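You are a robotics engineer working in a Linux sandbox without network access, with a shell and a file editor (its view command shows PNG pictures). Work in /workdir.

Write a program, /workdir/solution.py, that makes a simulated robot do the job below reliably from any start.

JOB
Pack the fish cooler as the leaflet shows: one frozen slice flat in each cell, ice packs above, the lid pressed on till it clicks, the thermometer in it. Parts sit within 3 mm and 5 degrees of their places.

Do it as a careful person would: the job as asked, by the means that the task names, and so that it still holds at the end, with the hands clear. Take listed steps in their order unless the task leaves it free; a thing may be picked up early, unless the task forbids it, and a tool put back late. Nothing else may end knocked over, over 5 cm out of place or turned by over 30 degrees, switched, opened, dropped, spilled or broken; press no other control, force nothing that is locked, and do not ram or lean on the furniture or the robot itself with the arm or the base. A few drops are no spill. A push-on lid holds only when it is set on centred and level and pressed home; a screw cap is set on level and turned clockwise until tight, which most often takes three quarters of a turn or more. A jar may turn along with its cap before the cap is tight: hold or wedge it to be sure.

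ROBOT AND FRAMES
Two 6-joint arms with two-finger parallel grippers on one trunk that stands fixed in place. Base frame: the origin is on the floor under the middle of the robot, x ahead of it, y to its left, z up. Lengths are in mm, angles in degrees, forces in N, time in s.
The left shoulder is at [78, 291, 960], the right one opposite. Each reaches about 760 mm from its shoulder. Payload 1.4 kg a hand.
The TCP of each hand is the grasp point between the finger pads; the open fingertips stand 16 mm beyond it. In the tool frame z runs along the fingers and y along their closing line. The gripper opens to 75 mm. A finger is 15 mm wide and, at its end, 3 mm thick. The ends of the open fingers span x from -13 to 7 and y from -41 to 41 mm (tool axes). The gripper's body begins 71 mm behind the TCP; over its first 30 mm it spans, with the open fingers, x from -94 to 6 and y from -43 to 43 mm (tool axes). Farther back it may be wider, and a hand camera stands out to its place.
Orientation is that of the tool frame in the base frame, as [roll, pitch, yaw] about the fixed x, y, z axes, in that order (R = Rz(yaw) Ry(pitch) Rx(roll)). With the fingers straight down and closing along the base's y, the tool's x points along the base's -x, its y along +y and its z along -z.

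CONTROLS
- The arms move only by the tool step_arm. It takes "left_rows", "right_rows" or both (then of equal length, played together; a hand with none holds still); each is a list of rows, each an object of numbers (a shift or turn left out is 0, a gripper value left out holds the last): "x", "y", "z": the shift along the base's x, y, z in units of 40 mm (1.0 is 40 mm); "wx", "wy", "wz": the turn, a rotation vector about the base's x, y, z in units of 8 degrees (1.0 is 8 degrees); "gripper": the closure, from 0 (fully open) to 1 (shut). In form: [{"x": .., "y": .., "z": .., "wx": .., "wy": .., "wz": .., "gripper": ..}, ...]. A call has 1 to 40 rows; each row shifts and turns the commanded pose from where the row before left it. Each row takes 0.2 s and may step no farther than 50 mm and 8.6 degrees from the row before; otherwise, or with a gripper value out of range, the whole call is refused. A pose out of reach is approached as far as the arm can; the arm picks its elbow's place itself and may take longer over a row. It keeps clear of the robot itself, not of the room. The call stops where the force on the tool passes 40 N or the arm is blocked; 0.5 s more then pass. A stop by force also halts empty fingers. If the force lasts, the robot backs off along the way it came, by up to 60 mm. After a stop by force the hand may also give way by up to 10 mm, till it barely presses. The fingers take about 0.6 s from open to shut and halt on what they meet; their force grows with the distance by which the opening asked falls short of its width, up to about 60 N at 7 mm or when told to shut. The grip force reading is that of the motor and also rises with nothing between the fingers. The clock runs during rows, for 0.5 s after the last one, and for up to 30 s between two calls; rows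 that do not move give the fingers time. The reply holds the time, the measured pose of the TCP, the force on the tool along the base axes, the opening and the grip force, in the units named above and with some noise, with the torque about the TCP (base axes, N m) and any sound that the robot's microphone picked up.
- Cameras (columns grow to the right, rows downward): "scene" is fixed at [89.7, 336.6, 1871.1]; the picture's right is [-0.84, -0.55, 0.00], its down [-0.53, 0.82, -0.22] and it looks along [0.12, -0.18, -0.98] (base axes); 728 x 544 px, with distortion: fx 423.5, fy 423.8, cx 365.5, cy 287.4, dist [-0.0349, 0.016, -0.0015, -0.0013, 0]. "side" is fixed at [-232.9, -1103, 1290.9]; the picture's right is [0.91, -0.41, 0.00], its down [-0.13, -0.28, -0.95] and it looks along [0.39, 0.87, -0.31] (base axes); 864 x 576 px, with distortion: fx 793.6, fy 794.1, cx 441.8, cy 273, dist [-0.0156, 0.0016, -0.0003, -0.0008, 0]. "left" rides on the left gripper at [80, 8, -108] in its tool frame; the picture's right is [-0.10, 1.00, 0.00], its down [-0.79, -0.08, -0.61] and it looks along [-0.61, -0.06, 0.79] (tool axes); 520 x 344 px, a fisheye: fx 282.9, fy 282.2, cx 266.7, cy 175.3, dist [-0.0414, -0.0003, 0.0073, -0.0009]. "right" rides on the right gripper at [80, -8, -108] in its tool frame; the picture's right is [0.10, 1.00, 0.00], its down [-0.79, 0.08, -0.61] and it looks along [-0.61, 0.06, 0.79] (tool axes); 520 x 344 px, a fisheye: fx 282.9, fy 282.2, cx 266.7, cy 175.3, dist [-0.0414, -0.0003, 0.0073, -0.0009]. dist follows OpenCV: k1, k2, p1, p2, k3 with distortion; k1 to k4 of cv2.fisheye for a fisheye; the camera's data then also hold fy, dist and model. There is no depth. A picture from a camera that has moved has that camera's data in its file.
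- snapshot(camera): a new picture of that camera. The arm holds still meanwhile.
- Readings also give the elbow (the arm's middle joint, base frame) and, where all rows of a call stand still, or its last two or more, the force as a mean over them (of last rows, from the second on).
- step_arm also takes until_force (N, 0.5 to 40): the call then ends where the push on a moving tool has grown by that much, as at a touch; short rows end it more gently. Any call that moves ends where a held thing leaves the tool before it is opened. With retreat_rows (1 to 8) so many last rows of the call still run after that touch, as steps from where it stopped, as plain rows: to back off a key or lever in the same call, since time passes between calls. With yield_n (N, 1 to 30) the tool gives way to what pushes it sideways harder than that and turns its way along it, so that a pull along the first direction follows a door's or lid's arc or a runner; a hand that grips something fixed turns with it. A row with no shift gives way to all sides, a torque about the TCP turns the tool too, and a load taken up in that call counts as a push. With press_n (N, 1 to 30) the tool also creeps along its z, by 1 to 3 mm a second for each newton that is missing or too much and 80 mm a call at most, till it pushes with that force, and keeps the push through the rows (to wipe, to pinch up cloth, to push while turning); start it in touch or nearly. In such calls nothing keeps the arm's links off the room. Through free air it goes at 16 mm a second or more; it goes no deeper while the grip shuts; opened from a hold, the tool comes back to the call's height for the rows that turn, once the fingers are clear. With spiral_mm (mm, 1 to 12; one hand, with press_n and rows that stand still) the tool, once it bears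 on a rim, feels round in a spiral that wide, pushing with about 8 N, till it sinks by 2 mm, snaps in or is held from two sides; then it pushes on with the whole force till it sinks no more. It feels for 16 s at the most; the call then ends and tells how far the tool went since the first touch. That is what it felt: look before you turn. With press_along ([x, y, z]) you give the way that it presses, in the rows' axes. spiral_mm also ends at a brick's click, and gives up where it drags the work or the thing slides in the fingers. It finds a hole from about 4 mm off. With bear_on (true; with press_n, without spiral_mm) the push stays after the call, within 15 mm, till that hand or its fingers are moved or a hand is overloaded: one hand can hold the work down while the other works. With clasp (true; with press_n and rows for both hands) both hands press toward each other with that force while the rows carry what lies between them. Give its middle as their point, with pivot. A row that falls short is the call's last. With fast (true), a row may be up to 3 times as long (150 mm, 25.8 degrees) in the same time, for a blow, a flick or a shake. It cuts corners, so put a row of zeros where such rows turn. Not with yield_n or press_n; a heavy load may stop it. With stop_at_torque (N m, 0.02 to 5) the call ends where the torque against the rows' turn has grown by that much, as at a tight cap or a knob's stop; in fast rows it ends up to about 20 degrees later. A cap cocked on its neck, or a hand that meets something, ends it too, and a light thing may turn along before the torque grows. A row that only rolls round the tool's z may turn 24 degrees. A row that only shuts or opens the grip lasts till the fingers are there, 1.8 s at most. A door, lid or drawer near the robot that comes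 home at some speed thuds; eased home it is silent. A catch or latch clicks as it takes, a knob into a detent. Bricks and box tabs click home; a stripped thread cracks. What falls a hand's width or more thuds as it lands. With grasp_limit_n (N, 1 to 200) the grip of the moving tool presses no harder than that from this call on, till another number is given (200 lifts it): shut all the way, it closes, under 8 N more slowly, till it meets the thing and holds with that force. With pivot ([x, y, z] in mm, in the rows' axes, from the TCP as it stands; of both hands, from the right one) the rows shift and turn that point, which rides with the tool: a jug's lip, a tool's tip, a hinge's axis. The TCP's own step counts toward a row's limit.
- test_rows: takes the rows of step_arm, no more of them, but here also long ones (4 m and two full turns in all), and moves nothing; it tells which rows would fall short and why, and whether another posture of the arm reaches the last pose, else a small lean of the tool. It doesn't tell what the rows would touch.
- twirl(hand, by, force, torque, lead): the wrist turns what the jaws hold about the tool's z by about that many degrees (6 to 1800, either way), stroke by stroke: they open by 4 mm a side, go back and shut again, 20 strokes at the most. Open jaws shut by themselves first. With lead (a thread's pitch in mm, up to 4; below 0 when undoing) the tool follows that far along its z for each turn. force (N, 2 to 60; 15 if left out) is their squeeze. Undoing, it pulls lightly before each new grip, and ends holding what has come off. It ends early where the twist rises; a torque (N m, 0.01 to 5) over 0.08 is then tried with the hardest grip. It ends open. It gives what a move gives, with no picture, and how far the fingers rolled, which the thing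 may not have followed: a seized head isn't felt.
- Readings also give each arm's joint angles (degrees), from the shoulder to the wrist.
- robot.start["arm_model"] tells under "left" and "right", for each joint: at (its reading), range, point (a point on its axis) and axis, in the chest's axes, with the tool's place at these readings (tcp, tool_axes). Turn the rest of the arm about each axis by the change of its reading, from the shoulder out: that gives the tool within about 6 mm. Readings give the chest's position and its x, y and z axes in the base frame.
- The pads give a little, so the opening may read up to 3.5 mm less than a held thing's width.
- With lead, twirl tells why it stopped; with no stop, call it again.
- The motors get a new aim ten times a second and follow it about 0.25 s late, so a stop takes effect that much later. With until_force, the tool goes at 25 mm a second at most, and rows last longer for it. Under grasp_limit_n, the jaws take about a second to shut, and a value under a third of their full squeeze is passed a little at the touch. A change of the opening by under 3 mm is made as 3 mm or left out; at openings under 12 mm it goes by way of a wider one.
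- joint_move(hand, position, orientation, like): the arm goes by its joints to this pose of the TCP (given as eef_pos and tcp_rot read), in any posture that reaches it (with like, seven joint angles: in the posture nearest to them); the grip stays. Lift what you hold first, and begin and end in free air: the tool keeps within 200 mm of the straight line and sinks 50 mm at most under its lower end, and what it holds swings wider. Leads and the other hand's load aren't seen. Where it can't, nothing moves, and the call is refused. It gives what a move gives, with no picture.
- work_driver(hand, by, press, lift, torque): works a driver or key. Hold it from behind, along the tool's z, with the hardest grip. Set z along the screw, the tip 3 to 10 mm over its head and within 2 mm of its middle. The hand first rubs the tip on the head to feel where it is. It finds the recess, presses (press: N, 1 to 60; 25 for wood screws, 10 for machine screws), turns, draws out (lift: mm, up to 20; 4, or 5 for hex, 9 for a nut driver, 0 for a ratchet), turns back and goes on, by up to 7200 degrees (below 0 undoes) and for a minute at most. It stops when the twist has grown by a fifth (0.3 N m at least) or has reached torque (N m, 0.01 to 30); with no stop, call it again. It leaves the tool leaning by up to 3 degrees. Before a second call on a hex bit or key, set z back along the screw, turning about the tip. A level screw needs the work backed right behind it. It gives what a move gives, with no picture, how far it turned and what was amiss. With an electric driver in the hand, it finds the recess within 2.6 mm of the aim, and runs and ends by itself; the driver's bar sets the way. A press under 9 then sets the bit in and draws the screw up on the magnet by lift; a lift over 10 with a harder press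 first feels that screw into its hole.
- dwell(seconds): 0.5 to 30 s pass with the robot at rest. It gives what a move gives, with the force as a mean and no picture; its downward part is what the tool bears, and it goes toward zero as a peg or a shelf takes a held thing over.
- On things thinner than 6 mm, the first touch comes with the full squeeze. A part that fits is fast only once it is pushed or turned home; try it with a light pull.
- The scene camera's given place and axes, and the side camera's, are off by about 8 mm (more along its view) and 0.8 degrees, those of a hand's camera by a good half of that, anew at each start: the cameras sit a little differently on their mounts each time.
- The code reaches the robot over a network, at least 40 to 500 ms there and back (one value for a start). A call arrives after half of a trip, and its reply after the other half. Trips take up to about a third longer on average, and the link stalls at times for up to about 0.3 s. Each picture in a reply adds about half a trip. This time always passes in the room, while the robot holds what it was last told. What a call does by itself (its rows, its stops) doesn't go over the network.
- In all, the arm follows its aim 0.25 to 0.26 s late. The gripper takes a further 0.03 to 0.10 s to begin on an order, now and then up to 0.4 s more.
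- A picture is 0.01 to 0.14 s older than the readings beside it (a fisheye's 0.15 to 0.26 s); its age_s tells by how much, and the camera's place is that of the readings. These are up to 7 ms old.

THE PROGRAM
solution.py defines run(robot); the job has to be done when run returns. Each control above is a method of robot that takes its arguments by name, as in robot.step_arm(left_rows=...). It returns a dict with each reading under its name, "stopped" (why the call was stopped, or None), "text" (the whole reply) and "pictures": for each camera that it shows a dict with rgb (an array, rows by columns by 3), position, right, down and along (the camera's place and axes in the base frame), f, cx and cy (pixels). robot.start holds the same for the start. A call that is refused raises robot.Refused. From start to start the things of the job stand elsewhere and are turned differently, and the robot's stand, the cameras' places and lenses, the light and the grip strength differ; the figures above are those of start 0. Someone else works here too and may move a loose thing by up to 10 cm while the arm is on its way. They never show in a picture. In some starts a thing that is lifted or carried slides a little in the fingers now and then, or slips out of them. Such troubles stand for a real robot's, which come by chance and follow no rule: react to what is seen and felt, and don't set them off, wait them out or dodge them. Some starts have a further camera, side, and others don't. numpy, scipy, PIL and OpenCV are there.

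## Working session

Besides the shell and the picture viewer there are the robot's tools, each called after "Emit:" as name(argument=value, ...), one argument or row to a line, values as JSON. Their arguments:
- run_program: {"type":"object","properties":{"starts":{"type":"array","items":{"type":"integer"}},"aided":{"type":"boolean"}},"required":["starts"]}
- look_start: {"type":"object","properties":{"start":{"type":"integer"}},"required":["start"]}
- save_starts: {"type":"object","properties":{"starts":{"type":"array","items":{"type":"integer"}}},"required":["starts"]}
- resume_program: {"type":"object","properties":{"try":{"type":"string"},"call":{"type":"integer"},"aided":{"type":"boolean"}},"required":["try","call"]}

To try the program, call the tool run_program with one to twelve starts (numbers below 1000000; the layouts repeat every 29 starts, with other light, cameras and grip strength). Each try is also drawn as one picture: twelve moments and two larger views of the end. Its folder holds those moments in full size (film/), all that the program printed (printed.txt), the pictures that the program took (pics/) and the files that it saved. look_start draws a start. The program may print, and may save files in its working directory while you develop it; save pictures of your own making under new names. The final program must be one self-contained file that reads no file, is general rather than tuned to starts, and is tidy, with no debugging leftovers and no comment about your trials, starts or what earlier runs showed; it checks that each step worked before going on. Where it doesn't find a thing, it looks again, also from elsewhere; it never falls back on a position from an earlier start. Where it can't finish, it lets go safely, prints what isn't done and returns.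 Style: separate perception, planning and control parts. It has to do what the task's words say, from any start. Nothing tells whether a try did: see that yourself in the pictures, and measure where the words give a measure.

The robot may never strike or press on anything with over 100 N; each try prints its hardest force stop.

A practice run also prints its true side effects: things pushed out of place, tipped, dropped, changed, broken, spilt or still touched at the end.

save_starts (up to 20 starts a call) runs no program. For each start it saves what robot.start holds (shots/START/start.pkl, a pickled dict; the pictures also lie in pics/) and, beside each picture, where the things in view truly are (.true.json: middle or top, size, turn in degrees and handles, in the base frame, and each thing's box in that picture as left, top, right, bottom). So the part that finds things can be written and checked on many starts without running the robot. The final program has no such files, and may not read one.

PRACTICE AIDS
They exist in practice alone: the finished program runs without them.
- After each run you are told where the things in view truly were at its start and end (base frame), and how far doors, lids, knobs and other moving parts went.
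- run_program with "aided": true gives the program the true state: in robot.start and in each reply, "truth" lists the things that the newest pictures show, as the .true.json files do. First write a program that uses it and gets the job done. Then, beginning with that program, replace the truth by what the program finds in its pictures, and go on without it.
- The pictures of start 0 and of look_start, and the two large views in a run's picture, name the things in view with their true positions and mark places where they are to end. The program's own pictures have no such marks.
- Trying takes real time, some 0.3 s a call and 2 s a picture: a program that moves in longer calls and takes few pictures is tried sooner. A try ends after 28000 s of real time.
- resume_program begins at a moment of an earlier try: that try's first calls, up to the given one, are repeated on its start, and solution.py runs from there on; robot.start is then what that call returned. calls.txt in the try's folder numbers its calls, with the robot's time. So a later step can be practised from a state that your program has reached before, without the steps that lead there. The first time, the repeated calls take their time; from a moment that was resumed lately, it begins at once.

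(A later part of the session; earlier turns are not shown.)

```bash
cd /workdir/dev; wc -l src/*.py; cat src/a_head.py src/b_perc.py
```

```text
  107 src/a_head.py
  519 src/b_perc.py
  202 src/c_kin.py
  195 src/d_plan.py
  620 src/e_ctrl.py
 1643 total
"""Packs the fish cooler: dividers, slices, ice packs, lid and thermometer, in the leaflet's order.

Lengths are in mm and angles in degrees. Poses are 4 x 4 matrices. A part's own frame has its origin
in the middle of its underside, x along its length and z up.

Perception  finds the parts by their coloured outlines and fits their poses to the pictures.
Planning    models the arms and chooses the hand, the grasp and the way for each part.
Control     moves the arms, and checks each pick and each placing by sight and by touch.
"""
import copy
import math
import re
from collections import Counter
from dataclasses import dataclass, replace

import cv2
import numpy as np
from scipy.linalg import block_diag
from scipy.ndimage import map_coordinates
from scipy.spatial.transform import Rotation

TABLE = 740.0
TRAY = 744.0
WORK_AREA = (150, 740, -460, 760)


# ======================================================================================================
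# Geometry
# ======================================================================================================

def frame(rotation=None, position=(0, 0, 0)):
    pose = np.eye(4)
    if rotation is not None:
        pose[:3, :3] = rotation
    pose[:3, 3] = position
    return pose


def shift(x=0.0, y=0.0, z=0.0):
    return frame(None, (x, y, z))


def turn(axis, angle):
    i, j = {"x": (1, 2), "y": (2, 0), "z": (0, 1)}[axis]
    pose = np.eye(4)
    pose[i, i] = pose[j, j] = math.cos(math.radians(angle))
    pose[j, i] = math.sin(math.radians(angle))
    pose[i, j] = -pose[j, i]
    return pose


def level(x, y, z, yaw):
    return shift(x, y, z) @ turn("z", yaw)


def inverse(pose):
    return frame(pose[:3, :3].T, -pose[:3, :3].T @ pose[:3, 3])


def apply(pose, points):
    return np.asarray(points) @ pose[:3, :3].T + pose[:3, 3]


def twist(vector):
    """The pose for three shifts and a rotation vector."""
    return frame(cv2.Rodrigues(np.radians(np.asarray(vector[3:6], float)))[0], vector[:3])


def untwist(pose):
    return np.r_[pose[:3, 3], Rotation.from_matrix(pose[:3, :3]).as_rotvec(degrees=True)]


def gap(start, end):
    """Shift and turn from one pose to another, along the axes that both are given in."""
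    return untwist(frame(end[:3, :3] @ start[:3, :3].T, end[:3, 3] - start[:3, 3]))


def moved(pose, step):
    """The pose after a step as gap() gives it."""
    return frame(twist(step)[:3, :3] @ pose[:3, :3], pose[:3, 3] + step[:3])


def yaw_of(pose):
    return math.degrees(math.atan2(pose[1, 0], pose[0, 0]))


def lean_of(pose):
    return math.degrees(math.acos(min(1.0, pose[2, 2])))


def levelled(pose, z=None):
    return level(pose[0, 3], pose[1, 3], pose[2, 3] if z is None else z, yaw_of(pose))


def apart(one, other):
    """Distance between two poses as seen from above."""
    return float(np.hypot(*(one[:2, 3] - other[:2, 3])))


def unit(vectors):
    return vectors / np.maximum(np.linalg.norm(vectors, axis=-1, keepdims=True), 1e-9)


def norm(vector):
    return float(np.linalg.norm(vector))


# ======================================================================================================
# Perception
# ======================================================================================================

# Weights on red, green and blue that are high inside an outline of that colour and low around it.
COLOURS = {"blue": (-1, 0, 1), "liner": (1, 0, -1), "pink": (1, -2, 1), "cyan": (-1, 1, 0),
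           "yellow": (.5, .5, -1), "white": (.33, .33, .33), "dark": (-.33, -.33, -.33)}


@dataclass
class Outline:
    """Points on the edges of a shape. Of an upright side, the top or the foot bounds what is seen.

    A vital outline has to show for the shape to count as seen. Slack is how far the true edge may be off it.
    """
    colour: str
    top: np.ndarray
    foot: np.ndarray
    tangent: np.ndarray
    rounding: float = 0.0
    vital: bool = True
    slack: float = 0.0

    def normals(self):
        return np.cross(self.tangent, (0, 0, 1))

    def facing(self, eye):
        return ((eye - self.top) * self.normals()).sum(1) > 0

    def seen_from(self, eye):
        """The silhouette's points, and the directions that lead out of it."""
        core = np.where(self.facing(eye)[:, None], self.foot, self.top)
        outward = unit(np.cross(self.tangent, eye - core))
        return core + self.rounding * outward, outward

    def trusted(self, eye):
        return np.ones(len(self.top), bool)


class Ridge(Outline):
    """A top face that is told from its surroundings only where its own sides do not show beside it."""

    def trusted(self, eye):
        return ~self.facing(eye)


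class Seam(Outline):
    """The groove between two rounded walls; the nearer of them bounds what is seen."""

    def seen_from(self, eye):
        side = np.sign(((eye - self.top) * self.normals()).sum(1))[:, None]
        core = self.top + self.rounding * (side * self.normals() - (0, 0, 1))
        outward = unit(np.cross(self.tangent, eye - core))
        return core - side * self.rounding * outward, outward


def prism(colour, places, normals, foot, top, rounding=0.0, **traits):
    places, normals = np.array(places, float), unit(np.array(normals, float))
    ones = np.ones(len(places))
    return Outline(colour, np.c_[places, ones * (top - rounding)], np.c_[places, ones * (foot + rounding)],
                   np.c_[-normals[:, 1], normals[:, 0], ones * 0], rounding, **traits)


def box(colour, length, width, foot, top, rounding=0.0, corner=2.0, at=0.0, step=4.0, **traits):
    half = np.array([length, width]) / 2 - rounding
    places, normals = [], []
    for axis in (0, 1):
        span = max(half[1 - axis] - corner, 0.5)
        for along in np.linspace(-span, span, max(4, int(2 * span / step))):
            for sign in (-1, 1):
                places.append(np.roll([sign * half[axis], along], axis) + (at, 0))
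                normals.append(np.roll([sign, 0], axis))
    return prism(colour, places, normals, foot, top, rounding, **traits)


def seam(colour, length, width, height, rounding):
    line = box(colour, length, width, height, height, corner=8)
    return Seam(colour, line.top, line.foot, line.tangent, rounding)


def oval(colour, length, width, height, count, **traits):
    angles = np.linspace(0, 2 * np.pi, count, endpoint=False)
    ring = np.c_[np.cos(angles), np.sin(angles)]
    return prism(colour, ring * (length / 2, width / 2), ring * (width, length), height, height, **traits)


def dark_flesh():
    """The two dark wedges that cross a slice."""
    corners = [np.array([(a * (y - 6) * .23, b * y), (a, -.23 * b)])
               for a in (-1, 1) for b in (-1, 1) for y in (13, 15, 17, 19, 21)]
    return prism("dark", *np.swapaxes(corners, 0, 1), 18.2, 18.2, vital=False)


def lid_outlines(height):
    """The two handles and the thermometer's hole, on a lid whose top face is at that height."""
    handles = [box("blue", 54.8, 14.6, height, height + 16.8, rounding=1.1, at=at, step=2.5) for at in (-56, 56)]
    return handles + [oval("dark", 6, 6, height, 12, vital=False)]


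def finger_outline(opening):
    """The fingers as the hand's camera sees them, in the tool frame."""
    heights = np.array([13, 5, -5, -15, -25, -35, -45.])
    outer = np.c_[5.8 + (16 - heights) / 130, [2.8, 4.2, 5.9, 7.8, 11.9, 16, 20.1], heights]
    heights = np.array([15, 5, -5, -15, -25, -35.])
    inner = np.c_[[-.6, -14.6, -23.4, -31.1, -39.1, -47.1], 1.9 * (16 - heights) / 50, heights]
    tip = np.array([[3.7, .5, 16], [3.7, 1.5, 16]])
    points, tangents = [], []
    for side in (1, -1):
        for chain, sense in ((outer, 1), (inner, -1), (tip, 1)):
            chain = (chain + (0, opening / 2, 0)) * (1, side, 1)
            for a, b in zip(chain, chain[1:]):
                points += [a + share * (b - a) for share in (.125, .375, .625, .875)]
                tangents += [unit(b - a) * -sense * side] * 4
    return Outline("dark", np.array(points), np.array(points), np.array(tangents))


@dataclass(eq=False)
class Kind:
    name: str
    size: tuple
    outlines: list
    count: int = 1
    rests_on: float = TRAY

    def corners(self, grow=0.0):
        x, y, z = self.size[0] / 2 + grow, self.size[1] / 2 + grow, self.size[2]
        return np.array([(a, b, c) for c in (0, z) for a, b in ((-x, -y), (x, -y), (x, y), (-x, y))])


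BASE = Kind("base", (252, 174, 62), [seam("liner", 239.8, 161, 61.4, 1.5)], rests_on=TABLE)
LONG = Kind("long divider", (226, 3, 24), [box("yellow", 225.4, 2.9, 23.5, 23.5)])
CROSS = Kind("cross divider", (148, 3, 42), [box("yellow", 147.7, 3.1, 41.5, 41.5)], count=2)
SLICE = Kind("slice", (62, 50, 18), [oval("pink", 60, 48.5, 17.5, 48, slack=.8), dark_flesh(),
                                     oval("white", 4.9, 4.9, 18.2, 16, vital=False)], count=6)
ICE = Kind("ice pack", (148, 56, 20), [box("cyan", 146.2, 55.5, .9, 19.9, rounding=3.9)], count=3)
LID = Kind("lid", (252, 174, 36), lid_outlines(18))
CLOSED = Kind("closed cooler", (252, 174, 94), lid_outlines(75.8), rests_on=TABLE)
THERMOMETER = Kind("thermometer", (36, 36, 28), [oval("white", 32.6, 32.6, 27.8, 32, slack=.5),
                                                 oval("dark", 3.5, 3.5, 27.7, 24, vital=False)], rests_on=747.0)
KINDS = (BASE, LID, LONG, CROSS, ICE, SLICE, THERMOMETER)


class View:
    """A picture with its lens and the pose that it was taken from."""

    def __init__(self, picture, pose=None):
        self.rgb = picture["rgb"].astype(np.float32)
        self.focal = np.array([picture["f"], picture.get("fy", picture["f"])])
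        self.centre = np.array([picture["cx"], picture["cy"]])
        self.dist = np.r_[picture.get("dist", []), np.zeros(5)]
        self.fisheye = picture.get("model") == "fisheye"
        self.pose = stated_pose(picture) if pose is None else pose
        self.clear = np.zeros(self.rgb.shape[:2], np.uint8)
        self.clear[3:-3, 3:-3] = 1
        self._channels = {}

    def project(self, points):
        """Pixels for points in the camera's own frame."""
        k = self.dist
        if self.fisheye:
            radius = np.hypot(points[..., 0], points[..., 1]) + 1e-9
            angle = np.minimum(np.arctan2(radius, points[..., 2]), 1.5)
            a2 = angle * angle
            bent = angle * (1 + a2 * (k[0] + a2 * (k[1] + a2 * (k[2] + a2 * k[3]))))
            return points[..., :2] * (bent / radius)[..., None] * self.focal + self.centre
        depth = np.maximum(points[..., 2], 1.0)
        x, y = np.clip(points[..., 0] / depth, -2, 2), np.clip(points[..., 1] / depth, -2, 2)
        r2 = x * x + y * y
        gain = 1 + r2 * (k[0] + r2 * (k[1] + r2 * k[4]))
        return np.stack([x * gain + 2 * k[2] * x * y + k[3] * (r2 + 2 * x * x),
                         y * gain + k[2] * (r2 + 2 * y * y) + 2 * k[3] * x * y], -1) * self.focal + self.centre

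    def pixels(self, points):
        return self.project(apply(inverse(self.pose), points))

    def cover(self, corners, margin=3):
        """Rules out what lies behind the convex body with these corners, given in the camera's frame."""
        corners = np.asarray(corners, float)
        shares = np.linspace(0, 1, 5)[:, None, None, None]
        cloud = (corners[None, :, None] * shares + corners[None, None] * (1 - shares)).reshape(-1, 3)
        hull = cv2.convexHull(np.round(self.project(cloud)).astype(np.int32))
        cv2.fillConvexPoly(self.clear, hull, 0)
        cv2.polylines(self.clear, [hull], True, 0, 2 * margin + 1)

    def cover_hand(self, mount, opening):
        finger = np.array([(6, 0, 16), (6, 3, 16), (-3, 0, 16), (7, 8, -15), (7.5, 24, -52), (-24, 0, -5),
                           (-60, 0, -50), (7.5, 0, -60), (0, 24, -70)]) + (0, opening / 2, 0)
        body = [(x, y, z) for x in (-94, 8) for y in (-55, 55) for z in (-62, -100)]
        for corners in (finger, finger * (1, -1, 1), body):
            self.cover(apply(inverse(mount), corners), 2)

    def confined(self, points):
        """This view, with only what shows through the opening that these points go round."""
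        view = copy.copy(self)
        hull = cv2.convexHull(np.round(self.pixels(points)).astype(np.int32))
        view.clear = self.clear * cv2.fillConvexPoly(np.zeros_like(self.clear), hull, 1)
        return view

    def sample(self, image, pixels, order=1):
        return map_coordinates(image, [pixels[..., 1], pixels[..., 0]], order=order, cval=0)

    def is_clear(self, pixels):
        return self.sample(self.clear, pixels, 0) > 0

    def channel(self, colour):
        if colour not in self._channels:
            self._channels[colour] = self.rgb @ np.array(COLOURS[colour], np.float32)
        return self._channels[colour]

    def likeness(self, colour):
        """How much each pixel looks like that colour, whatever the light on it."""
        logs = np.log(self.rgb + 8)
        red, blue = logs[..., 0] - logs[..., 1], logs[..., 2] - logs[..., 1]
        if colour == "white":
            return logs.min(2) / 0.8
        if colour == "pink":
            return np.clip((red + .7 * blue - .05) / .1, 0, 1) * np.clip((blue + .2) / .1, 0, 1)
        if colour == "yellow":
            return np.clip((-blue - red - .1) / .3, 0, 1)
        if colour == "cyan":
            return np.clip((-red - .7 * blue - .08) / .15, 0, 1) * np.clip((.4 - blue) / .15, 0, 1)
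        if colour == "liner":
            return -np.clip((blue - red) / .3, 0, 2)
        return np.clip((blue - red - .2) / .4, 0, 1) * np.clip((blue + .6 * red + .06) / .12, 0, 1)


def stated_pose(picture):
    axes = np.array([picture["right"], picture["down"], picture["along"]]).T
    return frame(Rotation.from_matrix(axes).as_matrix(), picture["position"])


def detect(view, kind, area, cell, floor, most=8):
    """Likely level poses of a kind of part on that floor, best first, by matching its outline in plan."""
    outlines = [outline for outline in kind.outlines if outline.vital]
    places = np.vstack([outline.top[:, :2] + outline.rounding * outline.normals()[:, :2] for outline in outlines])
    normals = np.vstack([outline.normals() for outline in outlines])
    chosen = np.random.default_rng(0).permutation(len(places))[:64]
    places, bearings = places[chosen], np.degrees(np.arctan2(normals[chosen, 1], normals[chosen, 0]))
    pad = int(np.linalg.norm(places, axis=1).max() / cell) + 2
    x, y = np.meshgrid(np.arange(area[0] - pad * cell, area[1] + pad * cell, cell),
                       np.arange(area[2] - pad * cell, area[3] + pad * cell, cell), indexing="ij")
    likeness = view.likeness(outlines[0].colour)
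    planes = []
    for height in (outlines[0].top[0, 2], outlines[0].foot[0, 2]):
        pixels = view.pixels(np.stack([x, y, np.full_like(x, floor + height)], -1))
        plan = cv2.GaussianBlur(view.sample(likeness, pixels).astype(np.float32), (0, 0), 0.9)
        slope = np.stack(np.gradient(plan), -1)
        clear = cv2.erode(view.is_clear(pixels).astype(np.uint8), np.ones((3, 3))) > 0
        planes.append((unit(slope), np.clip(np.linalg.norm(slope, axis=-1) / .07 - .25, 0, 1), clear))
    responses = []
    for bearing in np.radians(np.arange(0, 360, 10)):
        normal = np.array([math.cos(bearing), math.sin(bearing)], np.float32)
        edges = []
        for direction, strength, clear in planes:
            agreement = np.clip(direction @ -normal, 0, 1) ** 2
            edge = strength * agreement * agreement * agreement
            edges.append(np.where(clear, np.maximum(edge, .7 * cv2.dilate(edge, np.ones((3, 3)))), np.float32(.35)))
        facing = (view.pose[0, 3] - x) * normal[0] + (view.pose[1, 3] - y) * normal[1] > 0
        responses.append(np.where(facing, edges[1], edges[0]))
    rows, columns = x.shape[0] - 2 * pad, x.shape[1] - 2 * pad
    best, best_yaw = np.zeros((rows, columns), np.float32), np.zeros((rows, columns))
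    for yaw in np.arange(0, 180, 2 if kind.size[0] > 100 else 10):
        offsets = np.round(places @ turn("z", yaw)[:2, :2].T / cell).astype(int) + pad
        score = np.zeros((rows, columns), np.float32)
        for (i, j), bearing in zip(offsets, np.round((bearings + yaw) / 10).astype(int) % 36):
            score += responses[bearing][i:i + rows, j:j + columns]
        best_yaw[score > best] = yaw
        best = np.maximum(best, score)
    best /= len(places)
    found = []
    while len(found) < most and best.max() > 0.5:
        i, j = np.unravel_index(best.argmax(), best.shape)
        found.append((float(best[i, j]), level(x[i + pad, j + pad], y[i + pad, j + pad], floor, best_yaw[i, j])))
        footprint = (apply(found[-1][1], kind.corners(15)[:4])[:, :2] - (area[0], area[2])) / cell
        cv2.fillConvexPoly(best, np.round(footprint[:, ::-1]).astype(np.int32), 0)
    return found


def trace(view, outline, pose, radius):
    """Looks across an outline, posed in the camera's frame, for the picture's edges.

    Returns the outline's points, the edge pixels, their normals, which points are in view and which found one.
    """
    points, outward = outline.seen_from(inverse(pose)[:3, 3])
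    pixels = view.project(apply(pose, points))
    along = unit(view.project(apply(pose, points + outline.tangent * .2)) - pixels)
    across = np.c_[-along[:, 1], along[:, 0]]
    across *= np.sign(((view.project(apply(pose, points + outward * .2)) - pixels) * across).sum(1))[:, None]
    steps = np.arange(-math.ceil(radius) - 1.5, math.ceil(radius) + 1.6, 0.5)
    line = pixels[:, None] + steps[None, :, None] * across[:, None]
    profile = sum(view.sample(view.channel(outline.colour), line + side * along[:, None]) for side in (-1, 0, 1)) / 3
    light = view.sample(view.channel("white"), line)
    clear = view.is_clear(line)
    fall = (profile[:, :-4] - profile[:, 4:]) * (clear[:, :-4] & clear[:, 4:])
    contrast = fall / (np.maximum(light[:, :-4], light[:, 4:]) + 30)
    steps = steps[2:-2]
    peak = (fall[:, 1:-1] >= fall[:, :-2]) & (fall[:, 1:-1] > fall[:, 2:]) & (contrast[:, 1:-1] > 0.05)
    merit = peak * fall[:, 1:-1] * np.exp(-.5 * (steps[1:-1] / radius) ** 2)
    rows, at = np.arange(len(points)), merit.argmax(1) + 1
    before, here, after = fall[rows, at - 1], fall[rows, at], fall[rows, at + 1]
    offset = steps[at] + .25 * (before - after) / np.minimum(before - 2 * here + after, -1e-6)
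    middle = len(steps) // 2 + 2
    in_view = clear[:, middle - 3] & clear[:, middle + 3] & outline.trusted(inverse(pose)[:3, 3])
    return points, pixels + offset[:, None] * across, across, in_view, in_view & (merit.max(1) > 0)


@dataclass
class Fit:
    values: np.ndarray
    covariance: np.ndarray
    surprise: float
    matched: np.ndarray
    in_view: np.ndarray
    total: np.ndarray
    score: np.ndarray

    def holds(self, index=0, least_seen=0.3, least_matched=0.65):
        """Whether enough of that shape is in view, and most of what is in view lies on edges."""
        return (self.in_view[index] >= least_seen * self.total[index]
                and self.matched[index] >= least_matched * self.in_view[index])


def fit(view, shapes, poses_for, mean, covariance, radius, start=None):
    """Fits values with a Gaussian prior so that the shapes, posed by poses_for(values), lie on the edges."""
    nudge, count = 1e-3, len(mean)
    values = np.array(mean if start is None else start, float)
    prior = np.linalg.inv(covariance)
    origins = [inverse(pose) for pose in poses_for(values)]
    rates = np.zeros((len(shapes), 6, count))
    for j in range(count):
        for i, pose in enumerate(poses_for(values + nudge * np.eye(count)[j])):
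            change = origins[i] @ pose
            rates[i, :, j] = np.r_[change[:3, 3], change[2, 1], change[0, 2], change[1, 0]] / nudge
    stages = 2 + int(2 * math.log2(radius / 1.5))
    for reach in list(np.geomspace(radius, 2, stages)) + [2]:
        traces = [[trace(view, outline, pose, reach) for outline in shape]
                  for shape, pose in zip(shapes, poses_for(values))]
        for scale in (reach / 1.5, reach / 2.5, reach / 4):
            information, pull = prior.copy(), prior @ (mean - values)
            tally = np.zeros((len(shapes), 4))
            for i, pose in enumerate(poses_for(values)):
                for outline, (points, edges, across, in_view, found) in zip(shapes[i], traces[i]):
                    seen = apply(pose, points)
                    pixels = view.project(seen)
                    miss = ((edges - pixels) * across).sum(1)
                    slope = ((view.project(seen[None] + .01 * pose[:3, :3].T[:, None]) - pixels) * across).sum(2).T / .01
                    jacobian = np.c_[slope, np.cross(points, slope)] @ rates[i]
                    per_mm = np.linalg.norm(slope, axis=1)
                    width = np.hypot(scale, outline.slack * per_mm)
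                    weight = found / (1 + (miss / width) ** 2) ** 2 / (1.4 * width) ** 2
                    information += jacobian.T @ (weight[:, None] * jacobian)
                    pull += jacobian.T @ (weight * miss)
                    matched = (found & (abs(miss) < .6 + (.4 + outline.slack) * per_mm)).sum()
                    tally[i] += np.r_[np.array([matched, in_view.sum(), len(points)]) * outline.vital, matched]
            values = values + np.linalg.solve(information, pull)
    surprise = math.sqrt((values - mean) @ prior @ (values - mean))
    return Fit(values, np.linalg.inv(information), surprise, *tally.T)


def fit_part(view, kind, guess, spread, radius, axes=np.eye(4)):
    """The pose of one part near a guess, and the fit. The spread is along and about axes in the part's frame."""
    def fit_near(pose):
        near = inverse(view.pose) @ pose @ axes
        result = fit(view, [kind.outlines], lambda values: [near @ twist(values) @ axes.T], np.zeros(6),
                     np.diag(np.square(spread)), radius)
        return pose @ axes @ twist(result.values) @ axes.T, result

    pose, result = fit_near(guess)
    if kind is THERMOMETER and view.fisheye:
        return along_needle(view, pose), result
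    slide = ends_offset(view, kind, pose) if kind in (LONG, CROSS) and view.fisheye else 0
    return fit_near(pose @ shift(slide)) if abs(slide) > .5 else (pose, result)


def ends_offset(view, kind, pose):
    """How far along its length a divider has to go for its ends to lie where the yellow ends."""
    length, _, height = kind.size
    slides, eye = np.arange(-24, 24.1, .25), (inverse(pose) @ view.pose)[0, 3]
    yellow, response = np.maximum(view.channel("yellow"), 0), 0
    for sign in (-1, 1):
        for z in (height - .5, .5) if sign * eye > length / 2 + 8 else (height - .5,):
            inner, outer = (view.pixels(apply(pose, np.outer(slides + sign * (length / 2 + beyond), (1, 0, 0))
                                              + (0, 0, z))) for beyond in (-1.4, .8))
            fall = view.sample(yellow, inner) - view.sample(yellow, outer)
            response = response + fall * view.is_clear(inner) * view.is_clear(outer) * np.exp(-(slides / 30) ** 2)
    return slides[response.argmax()] if response.max() > 20 else 0


def refit(view, kind, guess, spread, radius, **demands):
    """The pose of a part near a guess, or None where the picture does not bear it out."""
    pose, result = fit_part(view, kind, guess, spread, radius)
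    return pose if result.holds(**demands) and result.surprise < 7 else None


def along_needle(view, pose):
    """The thermometer's pose, turned so that its x runs along the needle."""
    angles = np.radians(np.arange(360))
    rays = np.c_[np.cos(angles), np.sin(angles), angles * 0][:, None] * np.linspace(4, 9.5, 12)[:, None] + (0, 0, 27.8)
    light = view.sample(view.channel("white"), view.pixels(apply(pose, rays))).mean(1)
    return pose @ turn("z", np.argmin(sum(np.roll(light, step) for step in range(-4, 5))))


def search(view, kind, near, span, floor, least_seen=0.3):
    """The poses, nearest first, at which a hand's camera shows such a part on that floor around a place."""
    x, y = near[:2, 3]
    poses = []
    for _, pose in detect(view, kind, (x - span, x + span, y - span, y + span), 2, floor, kind.count + 2):
        spread = (4, 4, 2, .4, .4, 25 if kind is SLICE else .1 if kind is THERMOMETER else 3)
        poses.append(refit(view, kind, aligned(pose, near), spread, 7, least_seen=least_seen))
    return sorted((pose for pose in poses if pose is not None), key=lambda pose: apart(pose, near))


def aligned(pose, like):
    """Of the two poses that a half turn makes alike, the one nearer to another."""
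    return pose if pose[:3, 0] @ like[:3, 0] >= 0 else pose @ turn("z", 180)


def overlap(kind, pose, other_kind, other_pose, grow=0.0):
    """Whether the footprints of two parts meet."""
    shapes = [apply(p, k.corners(g)[:4])[:, :2].astype(np.float32)
              for k, p, g in ((kind, pose, grow), (other_kind, other_pose, 0))]
    return cv2.intersectConvexConvex(*shapes)[0] > 0


@dataclass(eq=False)
class Part:
    kind: Kind
    pose: np.ndarray

    def meets(self, other, grow=None):
        grow = -min(self.kind.size[1] / 2 - 1.5, 8) if grow is None else grow
        return overlap(self.kind, self.pose, other.kind, other.pose, grow)


def survey(views, known=(), kinds=KINDS):
    """The parts that the fixed camera's pictures show lying about, apart from those already known."""
    parts = list(known)
    for kind in kinds:
        candidates = []
        for view in views:
            for score, pose in detect(view, kind, WORK_AREA, 3, kind.rests_on, kind.count + 3):
                pose, result = fit_part(view, kind, pose, (3, 3, 3, .2, .2, 20 if kind is SLICE else 2), 3)
                if score > (.85 if kind in (LID, CLOSED, THERMOMETER) else .6) and result.holds(least_matched=.4):
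                    merit = score + .5 * result.matched[0] / result.total[0]
                    candidates.append((merit, Part(kind, levelled(pose, kind.rests_on))))
        for _, part in sorted(candidates, key=lambda candidate: -candidate[0]):
            if sum(other.kind is kind for other in parts) < kind.count and not any(map(part.meets, parts)):
                parts.append(part)
    return parts[len(known):]


def same_spot(kind, pose, other):
    """Whether two sightings must be of the same part, as two of them could not lie so."""
    return abs(pose[2, 3] - other[2, 3]) < .6 * kind.size[2] and Part(kind, pose).meets(Part(kind, other))


def locate(view, part, others, least_seen):
    """A part's pose where it was or, if it has been moved, nearby; None where it does not show."""
    kind = part.kind
    turned = 15 if kind is SLICE else .1 if kind is THERMOMETER else 2
    pose = refit(view, kind, part.pose, (4, 4, 1.5, .35, .35, turned), 8, least_seen=least_seen)
    if pose is not None:
        return pose
    return next((pose for pose in search(view, kind, part.pose, 130, part.pose[2, 3], least_seen)
                 if not any(same_spot(kind, pose, other.pose) for other in others)), None)


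def sharpen(view, part):
    """Refines a pose that was just seen, from nearer by, where less of the part may show."""
    turned = 4 if part.kind is SLICE else .1 if part.kind is THERMOMETER else .8
    pose = refit(view, part.kind, part.pose, (1.5, 1.5, .6, .2, .2, turned), 5, least_seen=.15)
    if pose is not None:
        part.pose = pose
    return pose is not None


def scour(view, kind, near):
    """The poses of such parts around a place, at whatever height they lie."""
    return [pose for floor in (kind.rests_on, 760, 776, 792, 806) for pose in search(view, kind, near, 150, floor, .5)]


def held_pose(view, kind, tool, guess):
    """The pose of a part in the fingers, also if it has slid there; None where it does not show."""
    loose = 2 if kind is SLICE else .1 if kind is THERMOMETER else .6
    axes = turn("z", yaw_of(inverse(guess) @ tool))
    pose, result = fit_part(view, kind, guess, (1.5, .4, 1.2, .5, 1.5, loose), 6, axes)
    if not result.holds(least_matched=.85, least_seen=0):
        starts = [guess @ axes @ shift(x) @ axes.T for x in (-14, -7, 0, 7, 14)]
        slid = max((fit_part(view, kind, start, (4, 1, 5, 1, 6, 3 * loose), 10, axes) for start in starts),
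                   key=lambda attempt: attempt[1].score[0] - attempt[1].surprise)
        if slid[1].score[0] > 1.15 * result.score[0] + 3:
            pose, result = slid
    return pose if result.holds(least_seen=.15, least_matched=.45) and result.surprise < 7 else None


def seat_offset(view, kind, base, seat, guess):
    """A part's pose in the frame of its seat in the cooler; None where it does not show there."""
    if base.kind is BASE:
        view = view.confined(apply(base.pose, [(x, y, 62) for x in (-114, 114) for y in (-75, 75)]))
    turned = 6 if kind is SLICE else .1 if kind is THERMOMETER else 1.5
    seat = base.pose @ seat
    seated = replace(kind, outlines=[Ridge(**vars(kind.outlines[0]))]) if kind is ICE else kind
    pose = refit(view, seated, seat @ levelled(guess, 0), (2.5, 2.5, .4, .3, .3, turned), 9, least_seen=.3)
    if pose is None:
        found = [pose for rise in (0, 12) for pose in search(view, kind, seat, 24, seat[2, 3] + rise)]
        pose = refit(view, kind, found[0] if found else seat @ guess, (3, 3, 6, 5, 5, turned), 12, least_seen=.3)
    return None if pose is None else inverse(seat) @ pose


def lies_flat(offset):
    return offset[2, 3] < 3.5 and lean_of(offset) < 4


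def misfit(kind, offset):
    """How far a part is off its seat, as a share of the 3 mm and 5 degrees that are allowed."""
    turned = 0 if kind is THERMOMETER else abs(yaw_of(offset))
    return max(norm(offset[:2, 3]) / 3, turned / 5) if lies_flat(offset) else math.inf
```

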